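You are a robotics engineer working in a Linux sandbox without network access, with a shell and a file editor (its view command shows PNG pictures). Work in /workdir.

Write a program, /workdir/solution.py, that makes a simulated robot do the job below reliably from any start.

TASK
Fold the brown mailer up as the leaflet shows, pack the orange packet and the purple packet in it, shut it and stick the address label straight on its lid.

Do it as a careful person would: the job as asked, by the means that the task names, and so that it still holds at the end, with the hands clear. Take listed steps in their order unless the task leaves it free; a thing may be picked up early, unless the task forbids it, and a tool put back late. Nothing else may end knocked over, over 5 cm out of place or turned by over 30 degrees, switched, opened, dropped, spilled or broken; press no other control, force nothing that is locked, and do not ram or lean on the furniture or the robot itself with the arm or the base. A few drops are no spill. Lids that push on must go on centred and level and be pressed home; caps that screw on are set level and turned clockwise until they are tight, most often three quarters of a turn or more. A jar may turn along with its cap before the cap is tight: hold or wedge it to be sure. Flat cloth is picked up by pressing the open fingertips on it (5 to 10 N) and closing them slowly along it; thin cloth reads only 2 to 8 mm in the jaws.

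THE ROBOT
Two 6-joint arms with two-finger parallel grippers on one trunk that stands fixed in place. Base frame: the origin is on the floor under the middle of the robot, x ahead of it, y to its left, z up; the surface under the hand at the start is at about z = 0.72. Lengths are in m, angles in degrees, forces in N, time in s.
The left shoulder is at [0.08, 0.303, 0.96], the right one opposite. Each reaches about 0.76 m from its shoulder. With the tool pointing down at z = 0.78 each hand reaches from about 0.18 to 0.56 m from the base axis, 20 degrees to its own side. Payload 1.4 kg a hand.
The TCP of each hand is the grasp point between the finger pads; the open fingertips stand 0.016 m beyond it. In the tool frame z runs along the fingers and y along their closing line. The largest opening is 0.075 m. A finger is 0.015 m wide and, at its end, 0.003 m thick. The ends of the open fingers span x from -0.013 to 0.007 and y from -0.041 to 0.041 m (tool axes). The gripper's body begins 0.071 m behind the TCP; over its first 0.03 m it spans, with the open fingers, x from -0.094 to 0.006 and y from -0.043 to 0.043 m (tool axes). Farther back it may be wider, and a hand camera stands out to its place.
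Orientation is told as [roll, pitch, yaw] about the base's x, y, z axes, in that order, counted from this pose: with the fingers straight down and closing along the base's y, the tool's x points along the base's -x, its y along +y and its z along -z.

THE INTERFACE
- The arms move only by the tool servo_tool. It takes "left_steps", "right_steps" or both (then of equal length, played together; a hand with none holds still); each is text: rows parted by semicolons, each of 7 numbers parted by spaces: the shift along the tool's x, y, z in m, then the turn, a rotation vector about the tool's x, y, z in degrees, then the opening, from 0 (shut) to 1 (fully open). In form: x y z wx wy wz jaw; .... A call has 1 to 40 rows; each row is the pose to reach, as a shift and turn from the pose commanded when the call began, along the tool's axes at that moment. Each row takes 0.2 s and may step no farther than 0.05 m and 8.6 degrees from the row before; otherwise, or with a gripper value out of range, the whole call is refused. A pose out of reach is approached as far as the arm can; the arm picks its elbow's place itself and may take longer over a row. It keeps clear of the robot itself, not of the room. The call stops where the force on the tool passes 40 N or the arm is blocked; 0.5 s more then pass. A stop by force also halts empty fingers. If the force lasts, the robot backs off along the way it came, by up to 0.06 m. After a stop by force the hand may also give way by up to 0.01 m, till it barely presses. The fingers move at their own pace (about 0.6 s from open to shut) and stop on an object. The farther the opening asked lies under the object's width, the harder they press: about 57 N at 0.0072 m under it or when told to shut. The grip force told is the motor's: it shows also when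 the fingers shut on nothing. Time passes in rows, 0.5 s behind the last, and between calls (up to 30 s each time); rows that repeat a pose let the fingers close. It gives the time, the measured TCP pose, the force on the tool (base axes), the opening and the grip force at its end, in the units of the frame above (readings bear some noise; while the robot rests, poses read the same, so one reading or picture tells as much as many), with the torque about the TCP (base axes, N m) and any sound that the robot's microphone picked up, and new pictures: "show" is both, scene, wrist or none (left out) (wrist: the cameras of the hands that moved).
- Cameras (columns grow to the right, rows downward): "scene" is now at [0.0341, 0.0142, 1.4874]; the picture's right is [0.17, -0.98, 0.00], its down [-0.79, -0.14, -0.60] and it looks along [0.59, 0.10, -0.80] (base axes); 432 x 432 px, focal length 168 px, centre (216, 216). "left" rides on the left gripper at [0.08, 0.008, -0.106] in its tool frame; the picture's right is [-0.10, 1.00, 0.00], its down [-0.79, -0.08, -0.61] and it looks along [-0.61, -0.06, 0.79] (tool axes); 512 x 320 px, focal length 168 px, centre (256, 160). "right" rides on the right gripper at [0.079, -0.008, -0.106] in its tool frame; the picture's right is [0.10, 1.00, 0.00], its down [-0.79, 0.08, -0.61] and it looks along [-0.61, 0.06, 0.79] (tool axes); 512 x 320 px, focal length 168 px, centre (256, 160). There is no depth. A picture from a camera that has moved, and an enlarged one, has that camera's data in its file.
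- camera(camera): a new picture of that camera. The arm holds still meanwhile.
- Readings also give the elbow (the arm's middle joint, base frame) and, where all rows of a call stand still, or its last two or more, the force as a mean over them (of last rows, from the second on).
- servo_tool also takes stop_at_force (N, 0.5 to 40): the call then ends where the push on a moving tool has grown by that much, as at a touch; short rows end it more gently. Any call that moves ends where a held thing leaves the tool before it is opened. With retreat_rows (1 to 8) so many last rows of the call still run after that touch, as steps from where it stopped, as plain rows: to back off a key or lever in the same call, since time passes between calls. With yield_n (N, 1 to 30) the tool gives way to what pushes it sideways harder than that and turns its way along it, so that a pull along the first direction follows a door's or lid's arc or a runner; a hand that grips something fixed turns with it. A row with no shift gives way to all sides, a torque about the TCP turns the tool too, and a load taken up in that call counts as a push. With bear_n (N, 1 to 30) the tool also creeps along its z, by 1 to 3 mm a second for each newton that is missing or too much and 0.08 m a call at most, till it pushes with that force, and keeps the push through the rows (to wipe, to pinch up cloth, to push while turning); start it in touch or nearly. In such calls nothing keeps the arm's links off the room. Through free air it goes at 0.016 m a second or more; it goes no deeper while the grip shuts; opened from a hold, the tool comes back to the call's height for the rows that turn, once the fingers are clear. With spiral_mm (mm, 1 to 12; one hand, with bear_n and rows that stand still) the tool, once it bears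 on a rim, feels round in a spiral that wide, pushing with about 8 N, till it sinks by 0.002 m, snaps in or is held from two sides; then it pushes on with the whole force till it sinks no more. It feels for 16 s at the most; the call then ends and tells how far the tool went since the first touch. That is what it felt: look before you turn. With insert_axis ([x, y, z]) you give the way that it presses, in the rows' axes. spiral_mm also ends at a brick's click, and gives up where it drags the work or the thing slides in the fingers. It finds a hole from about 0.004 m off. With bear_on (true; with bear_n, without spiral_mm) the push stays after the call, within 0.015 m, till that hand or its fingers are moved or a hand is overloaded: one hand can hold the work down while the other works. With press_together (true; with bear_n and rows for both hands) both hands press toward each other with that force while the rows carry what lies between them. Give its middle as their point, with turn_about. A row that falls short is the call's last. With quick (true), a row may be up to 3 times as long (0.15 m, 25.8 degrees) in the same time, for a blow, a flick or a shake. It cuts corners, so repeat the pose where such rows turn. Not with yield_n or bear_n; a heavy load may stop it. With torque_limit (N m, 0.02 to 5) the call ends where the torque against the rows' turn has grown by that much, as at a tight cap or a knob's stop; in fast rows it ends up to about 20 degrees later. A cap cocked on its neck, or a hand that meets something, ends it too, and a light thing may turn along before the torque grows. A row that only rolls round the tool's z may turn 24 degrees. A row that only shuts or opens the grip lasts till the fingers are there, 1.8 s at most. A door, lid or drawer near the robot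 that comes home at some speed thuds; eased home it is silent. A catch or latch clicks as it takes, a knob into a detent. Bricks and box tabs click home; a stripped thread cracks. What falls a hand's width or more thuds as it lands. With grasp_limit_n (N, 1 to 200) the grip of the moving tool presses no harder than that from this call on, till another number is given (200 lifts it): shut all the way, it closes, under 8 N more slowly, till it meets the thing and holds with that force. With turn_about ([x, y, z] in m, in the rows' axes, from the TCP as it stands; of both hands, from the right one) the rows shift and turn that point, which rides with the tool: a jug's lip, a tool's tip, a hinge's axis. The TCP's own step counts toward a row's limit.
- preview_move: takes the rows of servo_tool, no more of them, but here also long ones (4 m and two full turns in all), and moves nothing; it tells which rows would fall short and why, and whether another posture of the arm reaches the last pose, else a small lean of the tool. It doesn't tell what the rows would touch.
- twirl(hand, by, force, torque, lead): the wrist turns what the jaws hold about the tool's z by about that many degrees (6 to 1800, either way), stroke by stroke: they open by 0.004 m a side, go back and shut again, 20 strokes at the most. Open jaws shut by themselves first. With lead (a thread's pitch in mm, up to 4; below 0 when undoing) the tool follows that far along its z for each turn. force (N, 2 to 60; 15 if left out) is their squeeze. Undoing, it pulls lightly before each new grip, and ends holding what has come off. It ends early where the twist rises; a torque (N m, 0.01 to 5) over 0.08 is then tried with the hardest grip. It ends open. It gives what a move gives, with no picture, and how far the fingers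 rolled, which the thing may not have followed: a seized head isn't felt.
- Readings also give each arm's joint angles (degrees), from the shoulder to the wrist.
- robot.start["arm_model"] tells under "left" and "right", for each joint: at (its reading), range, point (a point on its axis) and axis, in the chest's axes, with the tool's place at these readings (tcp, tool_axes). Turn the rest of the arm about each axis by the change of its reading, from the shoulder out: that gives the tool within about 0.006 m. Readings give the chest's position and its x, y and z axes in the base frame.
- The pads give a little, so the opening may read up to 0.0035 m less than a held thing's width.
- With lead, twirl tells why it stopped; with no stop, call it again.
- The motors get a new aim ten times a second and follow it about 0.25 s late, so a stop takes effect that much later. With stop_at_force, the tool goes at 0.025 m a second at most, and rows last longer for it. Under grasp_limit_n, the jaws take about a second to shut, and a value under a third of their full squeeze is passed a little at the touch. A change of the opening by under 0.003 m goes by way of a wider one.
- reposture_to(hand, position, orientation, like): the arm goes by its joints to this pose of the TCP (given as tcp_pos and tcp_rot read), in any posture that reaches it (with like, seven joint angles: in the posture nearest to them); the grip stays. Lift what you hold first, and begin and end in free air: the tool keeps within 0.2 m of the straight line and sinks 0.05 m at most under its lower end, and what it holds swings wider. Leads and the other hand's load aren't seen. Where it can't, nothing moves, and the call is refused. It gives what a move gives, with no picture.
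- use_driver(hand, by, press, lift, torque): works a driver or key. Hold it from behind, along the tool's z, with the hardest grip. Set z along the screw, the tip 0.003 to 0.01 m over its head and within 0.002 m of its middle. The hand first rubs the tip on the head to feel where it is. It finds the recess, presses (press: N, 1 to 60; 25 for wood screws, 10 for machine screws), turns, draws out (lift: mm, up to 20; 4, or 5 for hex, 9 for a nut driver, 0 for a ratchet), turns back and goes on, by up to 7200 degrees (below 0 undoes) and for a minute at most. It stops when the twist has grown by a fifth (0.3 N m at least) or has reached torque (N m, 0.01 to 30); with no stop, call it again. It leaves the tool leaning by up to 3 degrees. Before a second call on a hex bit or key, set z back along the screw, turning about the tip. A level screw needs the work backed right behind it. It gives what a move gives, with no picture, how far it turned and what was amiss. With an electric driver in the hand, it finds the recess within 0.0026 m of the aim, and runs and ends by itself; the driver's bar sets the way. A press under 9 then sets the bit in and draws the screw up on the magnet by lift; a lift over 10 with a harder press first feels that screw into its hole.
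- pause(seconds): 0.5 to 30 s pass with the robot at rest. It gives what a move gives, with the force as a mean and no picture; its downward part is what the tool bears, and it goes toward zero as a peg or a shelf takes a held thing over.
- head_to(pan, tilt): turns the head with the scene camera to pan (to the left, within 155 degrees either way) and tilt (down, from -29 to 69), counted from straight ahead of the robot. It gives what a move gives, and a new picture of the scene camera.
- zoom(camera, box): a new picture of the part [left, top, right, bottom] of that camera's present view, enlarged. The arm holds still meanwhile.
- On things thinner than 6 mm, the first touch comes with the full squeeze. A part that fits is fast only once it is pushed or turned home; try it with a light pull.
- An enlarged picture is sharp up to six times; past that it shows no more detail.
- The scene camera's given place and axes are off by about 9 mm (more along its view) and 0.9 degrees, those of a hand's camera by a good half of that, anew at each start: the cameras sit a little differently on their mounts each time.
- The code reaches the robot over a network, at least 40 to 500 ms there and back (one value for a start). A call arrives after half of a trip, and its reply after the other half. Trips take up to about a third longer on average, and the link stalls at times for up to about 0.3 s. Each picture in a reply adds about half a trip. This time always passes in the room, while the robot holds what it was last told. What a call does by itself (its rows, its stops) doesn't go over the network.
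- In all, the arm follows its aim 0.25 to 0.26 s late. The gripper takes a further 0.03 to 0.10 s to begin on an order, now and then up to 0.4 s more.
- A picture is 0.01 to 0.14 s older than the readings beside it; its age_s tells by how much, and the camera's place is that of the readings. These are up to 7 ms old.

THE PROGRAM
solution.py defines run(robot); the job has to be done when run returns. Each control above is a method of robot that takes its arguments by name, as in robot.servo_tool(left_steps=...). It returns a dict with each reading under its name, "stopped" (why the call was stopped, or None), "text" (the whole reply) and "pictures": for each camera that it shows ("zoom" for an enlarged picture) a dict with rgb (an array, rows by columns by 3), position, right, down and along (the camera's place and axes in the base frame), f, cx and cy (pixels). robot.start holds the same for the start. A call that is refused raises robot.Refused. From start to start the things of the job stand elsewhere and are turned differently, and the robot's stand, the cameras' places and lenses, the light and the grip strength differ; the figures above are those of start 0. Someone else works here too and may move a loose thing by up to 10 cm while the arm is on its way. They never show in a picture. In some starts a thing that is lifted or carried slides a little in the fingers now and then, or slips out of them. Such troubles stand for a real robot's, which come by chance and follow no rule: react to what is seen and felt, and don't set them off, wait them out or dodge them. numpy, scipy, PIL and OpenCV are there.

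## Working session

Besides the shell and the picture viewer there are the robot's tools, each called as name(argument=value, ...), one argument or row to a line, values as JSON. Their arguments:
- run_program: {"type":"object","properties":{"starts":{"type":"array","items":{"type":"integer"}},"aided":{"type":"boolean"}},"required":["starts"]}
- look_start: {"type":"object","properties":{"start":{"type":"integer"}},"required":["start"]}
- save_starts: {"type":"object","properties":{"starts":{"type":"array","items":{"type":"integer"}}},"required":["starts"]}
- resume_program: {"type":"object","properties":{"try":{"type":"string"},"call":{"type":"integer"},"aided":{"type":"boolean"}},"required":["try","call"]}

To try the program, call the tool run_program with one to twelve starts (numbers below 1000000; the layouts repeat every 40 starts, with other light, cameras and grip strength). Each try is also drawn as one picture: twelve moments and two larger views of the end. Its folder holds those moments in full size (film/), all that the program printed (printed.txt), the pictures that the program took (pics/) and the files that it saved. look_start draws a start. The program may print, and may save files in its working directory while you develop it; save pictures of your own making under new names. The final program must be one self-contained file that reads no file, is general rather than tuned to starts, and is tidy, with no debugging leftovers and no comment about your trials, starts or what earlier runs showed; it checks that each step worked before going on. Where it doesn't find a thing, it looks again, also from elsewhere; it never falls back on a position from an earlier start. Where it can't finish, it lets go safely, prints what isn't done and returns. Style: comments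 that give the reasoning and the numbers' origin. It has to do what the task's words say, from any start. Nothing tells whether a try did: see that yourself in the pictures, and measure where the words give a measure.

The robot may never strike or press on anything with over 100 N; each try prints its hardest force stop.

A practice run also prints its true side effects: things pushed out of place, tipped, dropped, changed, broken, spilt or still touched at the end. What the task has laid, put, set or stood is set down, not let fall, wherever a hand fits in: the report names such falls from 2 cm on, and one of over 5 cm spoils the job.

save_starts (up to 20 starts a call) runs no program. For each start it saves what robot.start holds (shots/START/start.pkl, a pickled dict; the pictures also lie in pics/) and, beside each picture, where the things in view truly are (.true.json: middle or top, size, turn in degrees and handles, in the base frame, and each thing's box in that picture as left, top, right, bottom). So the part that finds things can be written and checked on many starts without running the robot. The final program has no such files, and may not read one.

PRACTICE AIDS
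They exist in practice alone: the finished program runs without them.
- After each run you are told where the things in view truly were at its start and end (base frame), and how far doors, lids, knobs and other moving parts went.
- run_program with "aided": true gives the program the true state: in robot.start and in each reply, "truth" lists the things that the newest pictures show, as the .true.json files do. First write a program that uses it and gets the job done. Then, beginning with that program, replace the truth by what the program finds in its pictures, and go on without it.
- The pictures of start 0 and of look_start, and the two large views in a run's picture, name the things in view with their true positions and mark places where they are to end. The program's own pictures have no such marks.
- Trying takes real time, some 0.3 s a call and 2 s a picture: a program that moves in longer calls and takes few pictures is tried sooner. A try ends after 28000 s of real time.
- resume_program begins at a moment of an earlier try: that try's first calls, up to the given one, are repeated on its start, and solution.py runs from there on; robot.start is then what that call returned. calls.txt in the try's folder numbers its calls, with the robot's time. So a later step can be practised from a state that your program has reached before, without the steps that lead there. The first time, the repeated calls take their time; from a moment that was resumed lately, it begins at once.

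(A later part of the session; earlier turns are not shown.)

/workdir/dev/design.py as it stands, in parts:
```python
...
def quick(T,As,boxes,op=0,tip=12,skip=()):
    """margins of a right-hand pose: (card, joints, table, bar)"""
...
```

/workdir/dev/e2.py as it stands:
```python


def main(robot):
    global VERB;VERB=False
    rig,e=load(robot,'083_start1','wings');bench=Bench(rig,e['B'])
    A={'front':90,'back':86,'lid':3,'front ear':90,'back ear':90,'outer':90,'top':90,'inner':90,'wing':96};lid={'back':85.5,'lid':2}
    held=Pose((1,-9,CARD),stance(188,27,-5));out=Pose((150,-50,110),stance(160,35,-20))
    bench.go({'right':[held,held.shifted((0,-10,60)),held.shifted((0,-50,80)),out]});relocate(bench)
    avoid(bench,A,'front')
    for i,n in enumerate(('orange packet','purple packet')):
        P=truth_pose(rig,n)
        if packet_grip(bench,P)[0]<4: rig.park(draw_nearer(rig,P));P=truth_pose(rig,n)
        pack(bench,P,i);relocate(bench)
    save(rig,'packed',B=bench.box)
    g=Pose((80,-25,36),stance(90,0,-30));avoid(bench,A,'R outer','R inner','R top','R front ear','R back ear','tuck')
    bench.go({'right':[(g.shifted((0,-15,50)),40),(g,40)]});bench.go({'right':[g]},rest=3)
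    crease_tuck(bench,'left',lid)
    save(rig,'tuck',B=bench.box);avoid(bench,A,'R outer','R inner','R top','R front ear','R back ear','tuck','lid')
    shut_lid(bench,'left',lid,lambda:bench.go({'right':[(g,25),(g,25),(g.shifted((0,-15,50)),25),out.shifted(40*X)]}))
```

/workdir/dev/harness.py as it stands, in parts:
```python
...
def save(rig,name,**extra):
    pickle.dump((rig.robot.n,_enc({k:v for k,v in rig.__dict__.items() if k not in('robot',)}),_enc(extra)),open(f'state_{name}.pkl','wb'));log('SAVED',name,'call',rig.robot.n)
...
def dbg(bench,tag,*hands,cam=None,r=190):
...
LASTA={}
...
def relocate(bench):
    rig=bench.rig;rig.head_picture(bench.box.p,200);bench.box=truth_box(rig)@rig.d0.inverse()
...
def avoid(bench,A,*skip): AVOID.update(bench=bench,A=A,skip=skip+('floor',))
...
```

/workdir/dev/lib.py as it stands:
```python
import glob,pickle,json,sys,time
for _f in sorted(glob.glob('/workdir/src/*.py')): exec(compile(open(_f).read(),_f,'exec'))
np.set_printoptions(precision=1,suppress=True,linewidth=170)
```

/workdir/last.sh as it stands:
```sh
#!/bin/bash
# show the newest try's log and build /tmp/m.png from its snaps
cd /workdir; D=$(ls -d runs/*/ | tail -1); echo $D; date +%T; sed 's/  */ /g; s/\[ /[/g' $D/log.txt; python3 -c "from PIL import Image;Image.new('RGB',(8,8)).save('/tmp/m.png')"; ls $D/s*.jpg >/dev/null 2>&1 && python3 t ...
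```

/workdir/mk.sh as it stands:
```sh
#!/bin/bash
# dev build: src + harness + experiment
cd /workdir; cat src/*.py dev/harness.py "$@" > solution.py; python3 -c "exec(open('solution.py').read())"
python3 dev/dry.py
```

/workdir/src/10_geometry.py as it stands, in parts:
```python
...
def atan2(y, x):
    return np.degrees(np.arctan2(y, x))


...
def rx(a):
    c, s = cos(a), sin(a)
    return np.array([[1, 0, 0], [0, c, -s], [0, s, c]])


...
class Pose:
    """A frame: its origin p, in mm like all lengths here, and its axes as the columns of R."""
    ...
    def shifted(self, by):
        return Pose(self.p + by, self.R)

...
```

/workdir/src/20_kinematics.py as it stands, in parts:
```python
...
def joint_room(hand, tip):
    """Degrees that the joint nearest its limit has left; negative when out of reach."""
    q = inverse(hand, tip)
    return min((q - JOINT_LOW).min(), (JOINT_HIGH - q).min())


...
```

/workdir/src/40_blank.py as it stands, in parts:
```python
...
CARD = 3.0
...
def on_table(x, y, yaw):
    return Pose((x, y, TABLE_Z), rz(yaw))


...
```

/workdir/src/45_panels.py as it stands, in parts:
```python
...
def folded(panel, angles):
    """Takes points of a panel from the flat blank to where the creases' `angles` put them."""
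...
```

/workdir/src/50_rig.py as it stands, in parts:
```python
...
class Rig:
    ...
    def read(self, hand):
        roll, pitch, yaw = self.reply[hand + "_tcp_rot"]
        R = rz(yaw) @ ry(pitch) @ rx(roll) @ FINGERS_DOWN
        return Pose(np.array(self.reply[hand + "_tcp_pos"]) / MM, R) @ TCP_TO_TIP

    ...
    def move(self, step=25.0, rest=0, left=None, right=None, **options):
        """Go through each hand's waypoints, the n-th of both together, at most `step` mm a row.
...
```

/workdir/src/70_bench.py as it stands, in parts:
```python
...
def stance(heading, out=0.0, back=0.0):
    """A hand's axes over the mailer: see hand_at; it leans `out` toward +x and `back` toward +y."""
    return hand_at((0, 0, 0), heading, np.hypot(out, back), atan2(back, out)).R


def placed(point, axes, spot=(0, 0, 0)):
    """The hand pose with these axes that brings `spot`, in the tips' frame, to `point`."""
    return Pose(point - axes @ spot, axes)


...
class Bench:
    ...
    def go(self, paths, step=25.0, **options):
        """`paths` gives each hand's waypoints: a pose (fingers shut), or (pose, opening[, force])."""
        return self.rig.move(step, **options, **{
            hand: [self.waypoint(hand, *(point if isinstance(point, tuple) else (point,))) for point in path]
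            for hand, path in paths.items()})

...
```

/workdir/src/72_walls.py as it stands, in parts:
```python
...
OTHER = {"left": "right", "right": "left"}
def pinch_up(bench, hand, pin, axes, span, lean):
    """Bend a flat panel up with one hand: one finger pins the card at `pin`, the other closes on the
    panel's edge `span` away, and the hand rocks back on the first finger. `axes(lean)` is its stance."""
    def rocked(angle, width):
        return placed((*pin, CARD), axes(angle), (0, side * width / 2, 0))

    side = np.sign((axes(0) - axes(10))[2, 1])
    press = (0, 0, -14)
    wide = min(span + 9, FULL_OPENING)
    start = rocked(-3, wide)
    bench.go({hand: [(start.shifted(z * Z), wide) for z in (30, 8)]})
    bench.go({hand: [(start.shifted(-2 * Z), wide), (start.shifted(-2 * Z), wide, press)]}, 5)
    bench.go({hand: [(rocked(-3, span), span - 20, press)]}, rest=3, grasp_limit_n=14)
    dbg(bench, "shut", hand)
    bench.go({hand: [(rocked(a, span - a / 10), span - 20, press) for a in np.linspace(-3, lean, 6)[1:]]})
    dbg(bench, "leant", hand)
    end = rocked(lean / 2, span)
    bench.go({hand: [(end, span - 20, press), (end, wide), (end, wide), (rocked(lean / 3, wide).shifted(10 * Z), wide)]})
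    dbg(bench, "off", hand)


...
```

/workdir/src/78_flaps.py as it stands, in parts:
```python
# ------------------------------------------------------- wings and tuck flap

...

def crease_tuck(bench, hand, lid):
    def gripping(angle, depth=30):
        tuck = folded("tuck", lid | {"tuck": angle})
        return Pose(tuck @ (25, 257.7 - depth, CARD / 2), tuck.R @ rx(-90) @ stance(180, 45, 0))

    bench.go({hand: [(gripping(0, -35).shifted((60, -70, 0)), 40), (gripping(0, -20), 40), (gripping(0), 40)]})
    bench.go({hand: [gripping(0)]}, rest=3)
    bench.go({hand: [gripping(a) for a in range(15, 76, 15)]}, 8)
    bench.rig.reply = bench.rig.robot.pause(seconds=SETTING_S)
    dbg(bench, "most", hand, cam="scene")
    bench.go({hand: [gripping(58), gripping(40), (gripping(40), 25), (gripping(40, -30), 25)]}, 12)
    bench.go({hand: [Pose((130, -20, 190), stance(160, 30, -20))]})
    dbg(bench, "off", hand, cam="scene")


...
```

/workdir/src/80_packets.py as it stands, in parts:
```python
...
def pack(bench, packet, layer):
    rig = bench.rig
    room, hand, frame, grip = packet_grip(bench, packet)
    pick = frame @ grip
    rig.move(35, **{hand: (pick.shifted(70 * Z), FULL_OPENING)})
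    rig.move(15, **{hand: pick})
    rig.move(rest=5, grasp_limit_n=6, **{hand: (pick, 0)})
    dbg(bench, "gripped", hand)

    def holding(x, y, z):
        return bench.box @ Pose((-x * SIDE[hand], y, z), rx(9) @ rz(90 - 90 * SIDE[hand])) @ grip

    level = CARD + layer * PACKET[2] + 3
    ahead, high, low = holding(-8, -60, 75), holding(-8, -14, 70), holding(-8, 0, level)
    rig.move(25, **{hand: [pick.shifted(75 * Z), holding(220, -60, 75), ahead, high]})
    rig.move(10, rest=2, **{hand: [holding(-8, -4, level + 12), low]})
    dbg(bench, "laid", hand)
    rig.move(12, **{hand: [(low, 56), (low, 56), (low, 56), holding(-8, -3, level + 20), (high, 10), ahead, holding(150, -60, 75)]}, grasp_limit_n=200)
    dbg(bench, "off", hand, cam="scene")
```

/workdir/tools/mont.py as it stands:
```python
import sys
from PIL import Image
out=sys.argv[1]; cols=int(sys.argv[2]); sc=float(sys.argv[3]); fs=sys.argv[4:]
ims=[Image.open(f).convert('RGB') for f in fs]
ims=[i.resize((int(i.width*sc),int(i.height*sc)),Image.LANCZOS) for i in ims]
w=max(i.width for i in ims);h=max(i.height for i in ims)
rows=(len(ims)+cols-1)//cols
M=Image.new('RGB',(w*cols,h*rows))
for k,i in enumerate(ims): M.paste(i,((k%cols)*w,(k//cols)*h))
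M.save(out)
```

```bash
cd /workdir && sed -i 's/g=Pose((80,-25,36),stance(90,0,-30))/g=Pose((80,-28,41),stance(90,0,-36))/; s/g.shifted((0,-15,50))/g.shifted((0,-18,35))/g; s/,40),(g,40)/,28),(g,28)/' dev/e2.py && sed -i 's/holding(-8,/holding(-4,/g' src/80_packets.py && ./mk.sh dev/e2.py
```

```text
{'cardr': (3, 'front', 11)} main:bench.go({'right':[(g.shifted((0,-18,35)),28),(g,28)]});bench.go({'rig
{'cardr': (3, 'front', 0)} main:bench.go({'right':[(g.shifted((0,-18,35)),28),(g,28)]});bench.go({'rig
{'cardr': (3, 'front', 0)} <lambda>:shut_lid(bench,'left',lid,lambda:bench.go({'right':[(g,25),(g,25),(g.s
dry done
```

resume_program(
  try="083_start1",
  call=343,
  aided=true,
)

```text
start 1: the program ran to its end; ended at 857 s after 57 calls; force stops 2, the hardest at 47 N; side effects: ord orange broken; ord purple broken; ord mailer lid is still touched; picture: runs/084_start1/film.png
truly, at the start (base frame, m): brown mailer middle [0.414, -0.024, 0.721], turned -91.0 degrees; orange packet middle [0.505, 0.259, 0.728], turned 54.0 degrees; brown mailer inside top [0.418, -0.024, 0.723], turned -91.0 degrees; purple packet middle [0.601, 0.2, 0.728], turned 85.0 degrees; address label middle [0.459, -0.368, 0.795], turned -84.0 degrees; brown mailer right front ear middle [0.333, -0.125, 0.721], turned to -0.0 degrees (shut 90.0, open 0.0); pin cap middle [0.38, 0.535, 0.738], turned -47.0 degrees; brown mailer right wall top middle [0.412, -0.166, 0.721], turned to 0.0 degrees (shut 90.0, open 0.0); brown mailer right outer wall middle [0.412, -0.135, 0.721], turned to -0.0 degrees (shut 90.0, open 0.0); brown mailer right inner wall middle [0.411, -0.196, 0.721], turned to 0.0 degrees (shut 90.0, open 0.0); brown mailer front wall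 middle [0.334, -0.023, 0.721], turned to 0.0 degrees (shut 90.0, open 0.0); wooden hub middle [0.39, 0.615, 0.746], turned -118.0 degrees; axle cap middle [0.445, 0.534, 0.742], turned 81.0 degrees; brown mailer right back ear middle [0.491, -0.128, 0.721], turned to 0.0 degrees (shut 90.0, open 0.0); bobbin cradle middle [0.465, 0.58, 0.73], turned -90.0 degrees; brown mailer back wall middle [0.494, -0.025, 0.721], turned to -0.0 degrees (shut 90.0, open 0.0)
truly, at the end (base frame, m): brown mailer middle [0.376, -0.023, 0.721], turned -84.0 degrees; orange packet middle [0.405, -0.019, 0.731], turned -84.0 degrees; brown mailer inside top [0.38, -0.023, 0.723], turned -84.0 degrees; purple packet middle [0.408, -0.025, 0.747], turned 96.0 degrees; brown mailer lid middle [0.385, -0.022, 0.785], turned to 87.4 degrees (shut 90.0, open 0.0); brown mailer left lid wing middle [0.374, 0.047, 0.765], turned to 95.3 degrees (shut 90.0, open 0.0); brown mailer left wall top middle [0.368, 0.057, 0.777], turned to 80.2 degrees (shut 90.0, open 0.0); brown mailer left inner wall middle [0.368, 0.053, 0.751], turned to 99.0 degrees (shut 90.0, open 0.0); brown mailer left outer wall middle [0.367, 0.06, 0.749], turned to 89.5 degrees (shut 90.0, open 0.0); brown mailer back wall middle [0.432, -0.017, 0.749], turned to 82.9 degrees (shut 90.0, open 0.0); brown mailer tuck flap middle [0.316, -0.03, 0.78], turned to 42.7 degrees (shut 90.0, open 0.0); brown mailer front wall middle [0.324, -0.029, 0.749], turned to 88.5 degrees (shut 90.0, open 0.0); brown mailer right lid wing middle [0.389, -0.092, 0.765], turned to 96.5 degrees (shut 90.0, open 0.0); brown mailer right wall top middle [0.385, -0.103, 0.777], turned to 82.8 degrees (shut 90.0, open 0.0); brown mailer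 right outer wall middle [0.386, -0.106, 0.749], turned to 89.5 degrees (shut 90.0, open 0.0); label feeder middle [0.507, -0.363, 0.757], turned -84.0 degrees
truly, parts that move: brown mailer right front ear turns from 90 (shut) to 0 (open) degrees: -0 at the start, -0 to -0 on the way, -0 at the end; brown mailer right wall top turns from 90 (shut) to 0 (open) degrees: 0 at the start, 0 to 82.8 on the way, 82.8 at the end; brown mailer right outer wall turns from 90 (shut) to 0 (open) degrees: -0 at the start, -0 to 90.4 on the way, 89.5 at the end; brown mailer right inner wall turns from 90 (shut) to 0 (open) degrees: 0 at the start, 0 to 97.8 on the way, 96.4 at the end; brown mailer front wall turns from 90 (shut) to 0 (open) degrees: 0 at the start, 0 to 88.5 on the way, 88.5 at the end; brown mailer right back ear turns from 90 (shut) to 0 (open) degrees: 0 at the start, 0 to 90 on the way, 89.8 at the end; brown mailer back wall turns from 90 (shut) to 0 (open) degrees: -0 at the start, -0 to 85.6 on the way, 82.9 at the end; brown mailer left lid wing turns from 90 (shut) to 0 (open) degrees: -17.8 at the start, -17.8 to 164.6 on the way, 95.3 at the end
```

```bash
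cd /workdir && ./last.sh 4 0.7
```

```text
runs/084_start1/
21:27:04
#349 t741 gripped d[-0 -0 0] B=85 F=88 Lbe=89 Lid=2 Lo=90 Rbe=89 Ri=96 Ro=90 Rt=83 Rw=97 Tk=-1 |l [246.5 161.1 4.3] e[0 1 -1] F[0 1 0] w47.0
#351 t751 laid d[1 1 0] Li=99 Lt=80 |l [5.4 -1.4 12. ] e[1 -1 1] F[4 -3 6] w47.0
 ! 352 heard: crack
#353 t758 off d[0 -4 1] Lw=96 |l [158.6 -61.4 78.7] e[1 -1 -1] F[-3 2 0] w9.9
#362 t783 gripped d[-0 0 0] |l [212.3 184.6 5.8] e[1 2 1] F[0 0 1] w47.0
#364 t792 laid d[-0 0 0] |l [5.4 -2.3 28.9] e[1 -1 2] F[5 -4 7] w47.0
 ! 365 heard: crack
#366 t799 off d[-0 0 0] |l [158.8 -60.6 79.4] e[1 0 -1] F[-4 1 -1] w10.1
SAVED packed call 367
#374 t823 most d[5 1 -1] Lid=4 Ri=98 Tk=73 |l [24.8 43.2 163. ] e[0 0 0] F[2 0 4] w2.0
#377 t829 off d[5 1 -1] |l [130.1 -17.2 187.5] e[0 3 -3] F[-3 3 0]
SAVED tuck call 377
#380 t834 40 d[4 1 -1] Tk=42 |l [14.5 53.6 183.8] e[0 0 -3] F[-5 7 1] w20.1
#382 t835 65 d[4 1 -1] Lid=10 |l [13.9 55.2 175.7] e[-1 2 1] F[0 0 2] w40.0
#384 t837 90 d[4 1 -1] Lid=14 Tk=63 |l [13.1 52.1 163.3] e[-2 -1 3] F[1 -1 6] w52.6
#386 t839 110 d[4 1 -1] Tk=74 |l [12.9 49.2 158. ] e[-2 -1 11] F[4 3 19] w48.1
#388 t841 130 d[5 1 -1] Lid=13 |l [13.6 43.6 152.3] e[-1 -6 16] F[8 0 28] w35.9
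#390 t843 150 d[5 1 -1] Tk=75 |l [14.8 37.2 148.7] e[0 -15 21] F[9 0 36] w24.2
 ! 391 stopped in row 2 (left hand): the force on the tool passed its limit at 43 N (the readings are from after the stop); the commanded pose is now the measured one
 ! 392 stopped in row 2 (left hand): the force on the tool passed its limit at 47 N (the readings are from after the stop); the commanded pose is now the measured one
#393 t846 pinched d[5 1 -1] Lid=15 Tk=72 |l [11.7 32.9 158.8] e[0 0 0] F[6 -4 10] w17.3
SAVED vee call 394
#396 t853 25 d[10 24 -3] tilt55 Lid=90 Ri=96 Tk=44 |l [6.2 51.9 120.3] e[-9 10 3] F[-2 2 5]
#398 t855 50 d[10 -4 -3] B=83 Lid=57 Tk=43 |l [17. 32. 93.6] e[2 1 -7] F[0 0 3]
#400 t857 75 d[11 1 -4] Lid=87 |l [17.6 30.5 68.6] e[3 1 -6] F[0 -1 4]
```

View /tmp/m.png

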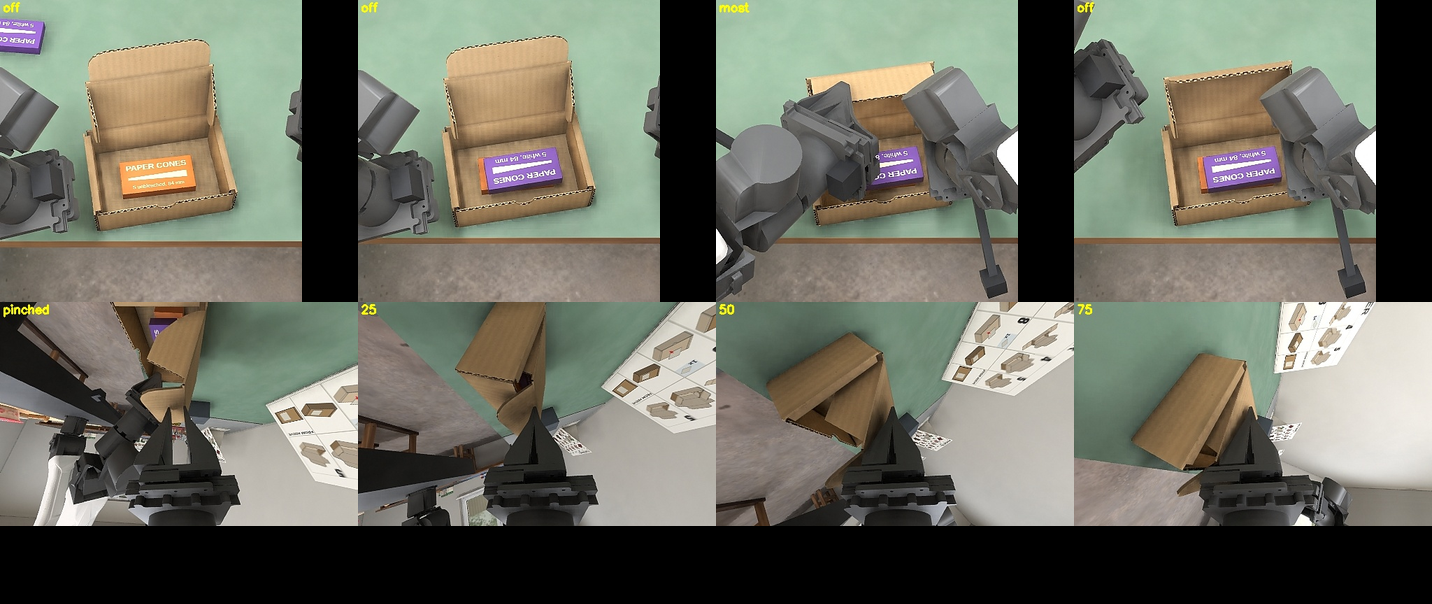

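```bash
cd /workdir
python3 - <<'E'
s=open('src/78_flaps.py').read()
a=s.index("def crease_tuck")
open('src/78_flaps.py','w').write(s[:a].replace("wings and tuck flap","------------- wings"))
open('src/85_lid.py','w').write('''# ----------------------------------------------------------------- the lid

def crease_lid(bench, hand, lid):
    """Break the lid's crease and the tuck flap's, in one grip on the flap."""
    def gripping(angle, tuck=0.0, depth=30):
        flap = folded("tuck", lid | {"lid": angle, "tuck": tuck})
        return Pose(flap @ (0, 257.7 - depth, CARD / 2), flap.R @ rx(-90) @ stance(180, 40, 8))

    up = lid["lid"]
    bench.go({hand: [(gripping(up, 0, -35).shifted((60, -70, 0)), 40), (gripping(up, 0, -20), 40), (gripping(up), 40)]})
    bench.go({hand: [gripping(up)]}, rest=3)
    bench.go({hand: [gripping(a) for a in range(15, 76, 10)]}, 10, rest=20)
    dbg(bench, "lid", hand, cam=hand)
    bench.go({hand: [gripping(a) for a in range(65, 10, -10)]}, 12)
    dbg(bench, "up", hand, cam=hand)
    bench.go({OTHER[hand]: backstop()})
    bench.go({hand: [gripping(10, a) for a in range(20, 81, 15)]}, 8, rest=25)
    dbg(bench, "tuck", hand, OTHER[hand], cam=hand)
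    bench.go({hand: [gripping(25, 60), gripping(40, 42), (gripping(40, 42), 25), (gripping(40, 42, -15), 25)]}, 12)
    dbg(bench, "off", hand, cam=hand)


def backstop():
    """The way to where the fingers stand against the back wall."""
    stop = Pose((25, 64, 38), stance(90, 52, 8))
    return [Pose((190, 0, 110), stance(110, 45, -10)), stop.shifted((115, 12, 25)), stop.shifted(10 * Y), stop]


def tuck_in(bench, hand, lid):
    """The front finger folds the flap by its edge and guides it past the front wall, while the
    rear finger presses the lid down."""
    def fingers(front, opening, lean):
        return placed((-5, *front), rx(-lean) @ stance(180, 30, 0), (0, opening / 2, 0)), opening

    def spanning(front, slope):
        span = (folded("lid", {"back": lid["back"], "lid": 180 - lid["back"] - slope}) @ (0, 156, 0))[1:] - front
        return fingers(front, np.linalg.norm(span), -atan2(span[1], span[0]))

    edge = (folded("tuck", lid) @ (0, 257.7, 0))[1:]
    bench.go({hand: [fingers(edge + (-25, 45), 70, -30), fingers(edge + (-15, 30), 70, 0), fingers(edge + (-12, -15), 70, 5)]})
    for w in (fingers(edge + (2, -15), 70, 5), fingers((-60, 100), 70, 0), fingers((-52, 76), 70, -14), fingers((-36, 64), 66, -27),
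              spanning((-36, 63), 36), spanning((-38, 62), 26), spanning((-42, 62), 16), spanning((-60, 62), 8), spanning((-64, 63), 0), spanning((-64, 60), -6)):
        bench.go({hand: [w]}, 7)
        dbg(bench, "", hand, cam=hand)
    bench.go({hand: [w]}, rest=35)
    bench.go({hand: [(w[0].shifted(60 * Z), w[1])]})
    dbg(bench, "off", hand, cam=hand)


''')
s=open('src/80_packets.py').read()
s=s.replace("holding(150, -60, 75)]}, grasp_limit_n=200)","]})\n    rig.move(grasp_limit_n=200, **{hand: holding(150, -60, 75)})").replace("ahead, ]","ahead]").replace('dbg(bench, "off", hand, cam="scene")','dbg(bench, "off", hand)')
open('src/80_packets.py','w').write(s)
s=open('dev/e2.py').read()
a=s.index("    g=Pose((80")
s=s[:a]+'''    avoid(bench,A,'tuck','lid','wing');lid={'back':85,'lid':2}
    crease_lid(bench,'right',lid)
    save(rig,'tuck',B=bench.box);relocate(bench)
    tuck_in(bench,'right',{'back':LASTA.get('B',85),'lid':LASTA.get('Lid',40),'tuck':LASTA.get('Tk',42)})
'''
open('dev/e2.py','w').write(s)
E
./mk.sh dev/e2.py
```

```text
{'right': (1, 'joint', 3, 10)} crease_lid:bench.go({hand: [(gripping(up, 0, -35).shifted((60, -70, 0)), 40), (gr
{'right': (1, 'joint', 3, 20)} crease_lid:bench.go({hand: [gripping(a) for a in range(15, 76, 10)]}, 10, rest=20
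{'right': (1, 'joint', 3, 0)} crease_lid:bench.go({hand: [gripping(a) for a in range(15, 76, 10)]}, 10, rest=20
{'cardl': (1, 'back', 21)} crease_lid:bench.go({OTHER[hand]: backstop()})
{'right': (4, 'joint', 3, 13)} crease_lid:bench.go({hand: [gripping(10, a) for a in range(20, 81, 15)]}, 8, rest
{'cardr': (1, 'front', 0)} tuck_in:bench.go({hand: [w]}, 7)
dry done
```

```bash
cd /workdir && python3 - <<'E'
exec(open('/workdir/dev/design.py').read())
BX=[on_table(x,y,-90+d) for x,y in((335,50),(335,-50),(390,60),(390,-60)) for d in(-7,7)]
for out in (20,30,40,50,60,70):
  for bk in (0,8):
    def g(a,t=0,d=30):
        f=folded('tuck',{'back':85,'lid':a,'tuck':t});return Pose(f@(0,257.7-d,1.5),f.R@rx(-90)@stance(180,out,bk))
    print(out,bk,[round(min(joint_room('right',B@p) for B in BX)) for p in(g(2,0,-15),g(2),g(30),g(55),g(65),g(75),g(10,60),g(10,75))],[round(quick(p,[],BX)[3]) for p in (g(65),g(75))])
E
```

```text
20 0 [-5, -4, 49, 19, 12, -5, 20, -3] [0, 0]
20 8 [-18, -7, 49, 25, 16, 10, 25, 17] [13, 0]
30 0 [-4, 5, 43, 12, 5, -22, 15, -12] [1, 0]
30 8 [-16, -4, 50, 18, 8, 3, 20, 11] [15, 0]
40 0 [15, 28, 35, 7, 0, -41, 12, -18] [2, 0]
40 8 [-4, -4, 42, 13, 3, -16, 17, 5] [16, 0]
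50 0 [24, 34, 28, 4, -15, -53, 10, -21] [1, 0]
50 8 [4, 17, 35, 10, 1, -29, 14, 0] [16, 0]
60 0 [29, 29, 22, 2, -27, -56, 4, -26] [0, 0]
60 8 [10, 20, 29, 5, -2, -34, 12, -5] [15, 0]
70 0 [18, 18, 18, -12, -41, -60, -4, -27] [0, 0]
70 8 [12, 17, 21, 4, -17, -44, 12, -6] [15, 0]
```

```bash
cd /workdir && python3 - <<'E'
exec(open('/workdir/dev/design.py').read())
BX=[on_table(x,y,-90+d) for x,y in((335,50),(335,-50),(390,60),(390,-60)) for d in(-7,7)]
for out in (42,50):
  for sh in (30,60,90):
    def g(a,t=0,d=30):
        f=folded('tuck',{'back':85,'lid':a,'tuck':t});return Pose(f@(0,257.7-d,1.5),f.R@rx(-90)@stance(180,out,0))
    P=[g(a).shifted(sh*Y) for a in(65,75,85)]+[g(0,70),g(0,80)]
    print(out,sh,[round(min(joint_room('right',B@p) for B in BX)) for p in P],[round(quick(p,[],BX)[3]) for p in P])
E
```

```text
42 30 [3, -34, -56, 15, -2] [18, 0, 0, 85, 51]
42 60 [9, -25, -48, 15, -2] [40, 0, 0, 85, 51]
42 90 [14, -16, -39, 15, -2] [54, 5, 0, 85, 51]
50 30 [-5, -40, -60, 12, -8] [17, 0, 0, 84, 54]
50 60 [0, -29, -50, 12, -8] [38, 0, 0, 84, 54]
50 90 [5, -22, -41, 12, -8] [54, 15, 0, 84, 54]
```

```bash
cd /workdir && python3 - <<'E'
exec(open('/workdir/dev/design.py').read())
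for x,y in((335,0),(335,60),(390,0),(390,60)):
 BX=[on_table(x,y,-90+d) for d in(-7,7)]
 for out in (25,32,40):
    sh=40
    def g(a,t=0,d=30):
        f=folded('tuck',{'back':85,'lid':a,'tuck':t});return Pose(f@(0,257.7-d,1.5),f.R@rx(-90)@stance(180,out,0))
    P=[g(2,0,-10),g(2)]+[g(a).shifted(sh*Y) for a in(65,75,85)]+[g(0,70),g(0,80)]
    print(x,y,out,[round(min(joint_room('right',B@p) for B in BX)) for p in P],[round(quick(p,[],BX)[3]) for p in P[2:5]])
E
```

```text
335 0 25 [17, 27, 23, 5, -21, 30, 16] [25, 0, 0]
335 0 32 [24, 34, 19, -4, -29, 26, 10] [24, 0, 0]
335 0 40 [32, 41, 15, -14, -36, 23, 5] [25, 0, 0]
335 60 25 [10, 22, 37, 18, -6, 43, 24] [25, 0, 0]
335 60 32 [21, 31, 32, 10, -13, 39, 19] [24, 0, 0]
335 60 40 [33, 42, 24, 1, -20, 32, 14] [25, 0, 0]
390 0 25 [-2, 14, 29, 8, -17, 38, 19] [61, 4, 0]
390 0 32 [11, 22, 26, 1, -22, 35, 15] [59, 6, 0]
390 0 40 [21, 31, 21, -5, -27, 32, 12] [57, 8, 0]
390 60 25 [-4, -4, 42, 19, -3, 47, 27] [61, 4, 0]
390 60 32 [-4, 14, 36, 12, -9, 42, 23] [59, 6, 0]
390 60 40 [17, 29, 28, 6, -14, 36, 19] [57, 8, 0]
```

```bash
cd /workdir && python3 - <<'E'
s=open('src/85_lid.py').read()
s=s.replace("stance(180, 40, 8)","stance(180, 34, 0)")
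s=s.replace("[gripping(a) for a in range(15, 76, 10)]}, 10, rest=20)","[gripping(a).shifted(0.7 * a * Y) for a in range(10, 71, 10)]}, 10, rest=35)")
s=s.replace("[gripping(a) for a in range(65, 10, -10)]","[gripping(a).shifted(0.7 * a * Y) for a in range(60, -1, -10)]")
s=s.replace("[gripping(10, a) for a in range(20, 81, 15)]}, 8, rest=25)","[gripping(0, a) for a in range(16, 77, 15)]}, 8, rest=35)")
s=s.replace("gripping(25, 60), gripping(40, 42), (gripping(40, 42), 25), (gripping(40, 42, -15), 25)","gripping(20, 58), gripping(36, 40), (gripping(36, 40), 25), (gripping(36, 40, -12), 25)")
s=s.replace("(gripping(up, 0, -35).shifted((60, -70, 0)), 40), (gripping(up, 0, -20), 40)","(gripping(up, 0, -15).shifted((80, -70, 0)), 40), (gripping(up, 0, -15).shifted(30 * X), 40)")
open('src/85_lid.py','w').write(s)
E
./mk.sh dev/e2.py
```

```text
{'cardl': (1, 'back', 21)} crease_lid:bench.go({OTHER[hand]: backstop()})
{'cardr': (1, 'front', 0)} tuck_in:bench.go({hand: [w]}, 7)
dry done
```

resume_program(
  try="083_start1",
  call=343,
  aided=true,
)

```text
start 1: the program ran to its end; ended at 877 s after 63 calls; force stops 0; side effects: ord mailer flap is still touched; picture: runs/085_start1/film.png
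truly, at the start (base frame, m): brown mailer middle [0.414, -0.024, 0.721], turned -91.0 degrees; orange packet middle [0.505, 0.259, 0.728], turned 54.0 degrees; brown mailer inside top [0.418, -0.024, 0.723], turned -91.0 degrees; purple packet middle [0.601, 0.2, 0.728], turned 85.0 degrees; address label middle [0.459, -0.368, 0.795], turned -84.0 degrees; brown mailer right front ear middle [0.333, -0.125, 0.721], turned to -0.0 degrees (shut 90.0, open 0.0); pin cap middle [0.38, 0.535, 0.738], turned -47.0 degrees; brown mailer right wall top middle [0.412, -0.166, 0.721], turned to 0.0 degrees (shut 90.0, open 0.0); brown mailer right outer wall middle [0.412, -0.135, 0.721], turned to -0.0 degrees (shut 90.0, open 0.0); brown mailer right inner wall middle [0.411, -0.196, 0.721], turned to 0.0 degrees (shut 90.0, open 0.0); brown mailer front wall middle [0.334, -0.023, 0.721], turned to 0.0 degrees (shut 90.0, open 0.0); wooden hub middle [0.39, 0.615, 0.746], turned -118.0 degrees; axle cap middle [0.445, 0.534, 0.742], turned 81.0 degrees; brown mailer right back ear middle [0.491, -0.128, 0.721], turned to 0.0 degrees (shut 90.0, open 0.0); bobbin cradle middle [0.465, 0.58, 0.73], turned -90.0 degrees; brown mailer back wall middle [0.494, -0.025, 0.721], turned to -0.0 degrees (shut 90.0, open 0.0)
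truly, at the end (base frame, m): brown mailer middle [0.313, -0.019, 0.729], turned -81.0 degrees; orange packet middle [0.341, -0.015, 0.734], turned -81.0 degrees; brown mailer inside top [0.318, -0.018, 0.73], turned -81.0 degrees; purple packet middle [0.346, -0.02, 0.75], turned 99.0 degrees; brown mailer lid middle [0.361, -0.011, 0.822], turned to 36.8 degrees (shut 90.0, open 0.0); brown mailer tuck flap middle [0.323, -0.017, 0.882], turned to 37.1 degrees (shut 90.0, open 0.0); brown mailer right lid wing middle [0.353, -0.083, 0.815], turned to 96.5 degrees (shut 90.0, open 0.0); brown mailer left lid wing middle [0.331, 0.055, 0.815], turned to 95.3 degrees (shut 90.0, open 0.0); brown mailer back wall middle [0.372, -0.01, 0.748], turned to 82.4 degrees (shut 90.0, open 0.0); brown mailer right wall top middle [0.334, -0.097, 0.784], turned to 82.8 degrees (shut 90.0, open 0.0); brown mailer left wall top middle [0.308, 0.062, 0.784], turned to 80.2 degrees (shut 90.0, open 0.0); brown mailer front wall middle [0.265, -0.027, 0.763], turned to 88.3 degrees (shut 90.0, open 0.0); brown mailer right inner wall middle [0.329, -0.094, 0.757], turned to 96.4 degrees (shut 90.0, open 0.0); brown mailer right outer wall middle [0.33, -0.101, 0.756], turned to 89.5 degrees (shut 90.0, open 0.0); brown mailer left inner wall middle [0.305, 0.057, 0.758], turned to 99.0 degrees (shut 90.0, open 0.0); brown mailer left outer wall middle [0.304, 0.064, 0.756], turned to 89.5 degrees (shut 90.0, open 0.0)
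truly, parts that move: brown mailer right front ear turns from 90 (shut) to 0 (open) degrees: -0 at the start, -0 to 89.4 on the way, 89.4 at the end; brown mailer right wall top turns from 90 (shut) to 0 (open) degrees: 0 at the start, 0 to 82.8 on the way, 82.8 at the end; brown mailer right outer wall turns from 90 (shut) to 0 (open) degrees: -0 at the start, -0 to 89.5 on the way, 89.5 at the end; brown mailer right inner wall turns from 90 (shut) to 0 (open) degrees: 0 at the start, 0 to 96.4 on the way, 96.4 at the end; brown mailer front wall turns from 90 (shut) to 0 (open) degrees: 0 at the start, 0 to 88.5 on the way, 88.3 at the end; brown mailer right back ear turns from 90 (shut) to 0 (open) degrees: 0 at the start, 0 to 0 on the way, 0 at the end; brown mailer back wall turns from 90 (shut) to 0 (open) degrees: -0 at the start, -0 to 85.1 on the way, 82.4 at the end; brown mailer left lid wing turns from 90 (shut) to 0 (open) degrees: 95.5 at the start, 95.3 to 95.5 on the way, 95.3 at the end
```

```bash
cd /workdir && ./last.sh 4 0.7
```

```text
runs/085_start1/
21:32:36
#349 t741 gripped d[-0 -0 0] B=85 F=88 Lbe=89 Li=99 Lid=2 Lo=90 Lt=80 Lw=96 Ri=96 Ro=90 Rt=83 Rw=97 Tk=-1 |l [246.4 160.9 4.6] e[0 1 0] F[1 0 2] w46.7
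#351 t751 laid d[0 1 0] |l [5.1 -1.2 12.2] e[1 0 1] F[5 -3 6] w47.1
#353 t758 off d[-1 -3 2] |l [159.2 -58.8 77.9] e[1 2 -2] F[-3 4 -2] w10.3
#362 t784 gripped d[-0 0 0] |l [206.1 186.4 5.7] e[0 1 1] F[0 0 1] w47.2
#364 t792 laid d[-0 0 0] |l [4.9 -1.8 28.2] e[1 -1 1] F[4 -3 7] w47.2
#366 t799 off d[-0 0 0] |l [159.2 -62.1 79. ] e[1 -1 -1] F[-3 2 -2] w10.0
SAVED packed call 367
#372 t817 lid d[-6 45 1] Lid=63 Rfe=89 Tk=9 |r [-0.7 -0.5 115.9] e[-1 2 9] F[1 -1 4] w2.3
#374 t821 up d[-0 -38 0] tilt34 Lfe=89 Lid=24 |r [3.5 67.1 169.4] e[4 -1 -7] F[2 -11 0] w2.0
#378 t838 tuck d[1 -14 2] tilt28 Lid=33 Tk=69 |r [1.4 46. 156.5] e[1 -3 -7] F[1 -1 4] w2.0 |l [26.9 66.4 34.8] e[2 2 -3] F[1 3 -2]
#380 t842 off d[-2 -14 0] Lid=37 Tk=39 |r [-0.6 -53.7 158.1] e[-1 -1 -5] F[-1 2 -3] w24.9
SAVED tuck call 380
#384 t847 d[0 1 0] |r [-2.6 -8.6 135.9] e[2 -4 -6] F[2 -6 0] w70.2
#386 t851 d[-0 3 0] tilt15 Lid=68 Tk=30 |r [-4.7 -16. 98.7] e[0 9 -1] F[0 4 6] w71.5
#388 t853 d[-0 4 0] tilt19 Lid=81 Tk=32 |r [-4. -17.7 82.5] e[1 0 -2] F[-1 2 4] w70.7
 ! 389 stopped in row 2 (right hand): the held thing left the tool; the commanded pose is now the measured one
#391 t856 d[-1 3 0] Lid=54 Tk=39 |r [-4.2 -7.4 77.7] e[1 -1 -1] F[-2 3 -2] w66.2
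#393 t858 d[-2 4 0] tilt2 Lid=53 Tk=38 |r [-6.1 -1.7 79.8] e[-1 7 5] F[1 -4 4] w59.2
#395 t859 d[-2 4 0] tilt9 Lid=56 |r [-8.1 7.4 81.1] e[-3 19 11] F[3 -1 8] w55.3
#397 t861 d[-3 6 0] tilt19 Lid=60 Tk=40 |r [-8.1 17.7 81.9] e[-3 33 16] F[4 -3 14] w53.9
#399 t863 d[-4 5 0] tilt18 Lid=64 Tk=32 |r [-10.1 9.8 75.3] e[-5 35 12] F[3 -2 12] w70.3
#401 t864 d[-6 5 0] tilt23 B=83 Lid=67 |r [-11.6 15.4 74.4] e[-7 43 14] F[5 0 19] w70.5
#403 t866 d[-6 5 0] tilt25 Tk=38 |r [-11.5 17. 70.6] e[-7 45 14] F[6 -2 23] w70.4
#406 t876 off d[-1 -48 -2] tilt8 Lid=37 |r [-2.1 -29.3 112. ] e[3 -2 -4] F[-1 1 -3] w73.0
```

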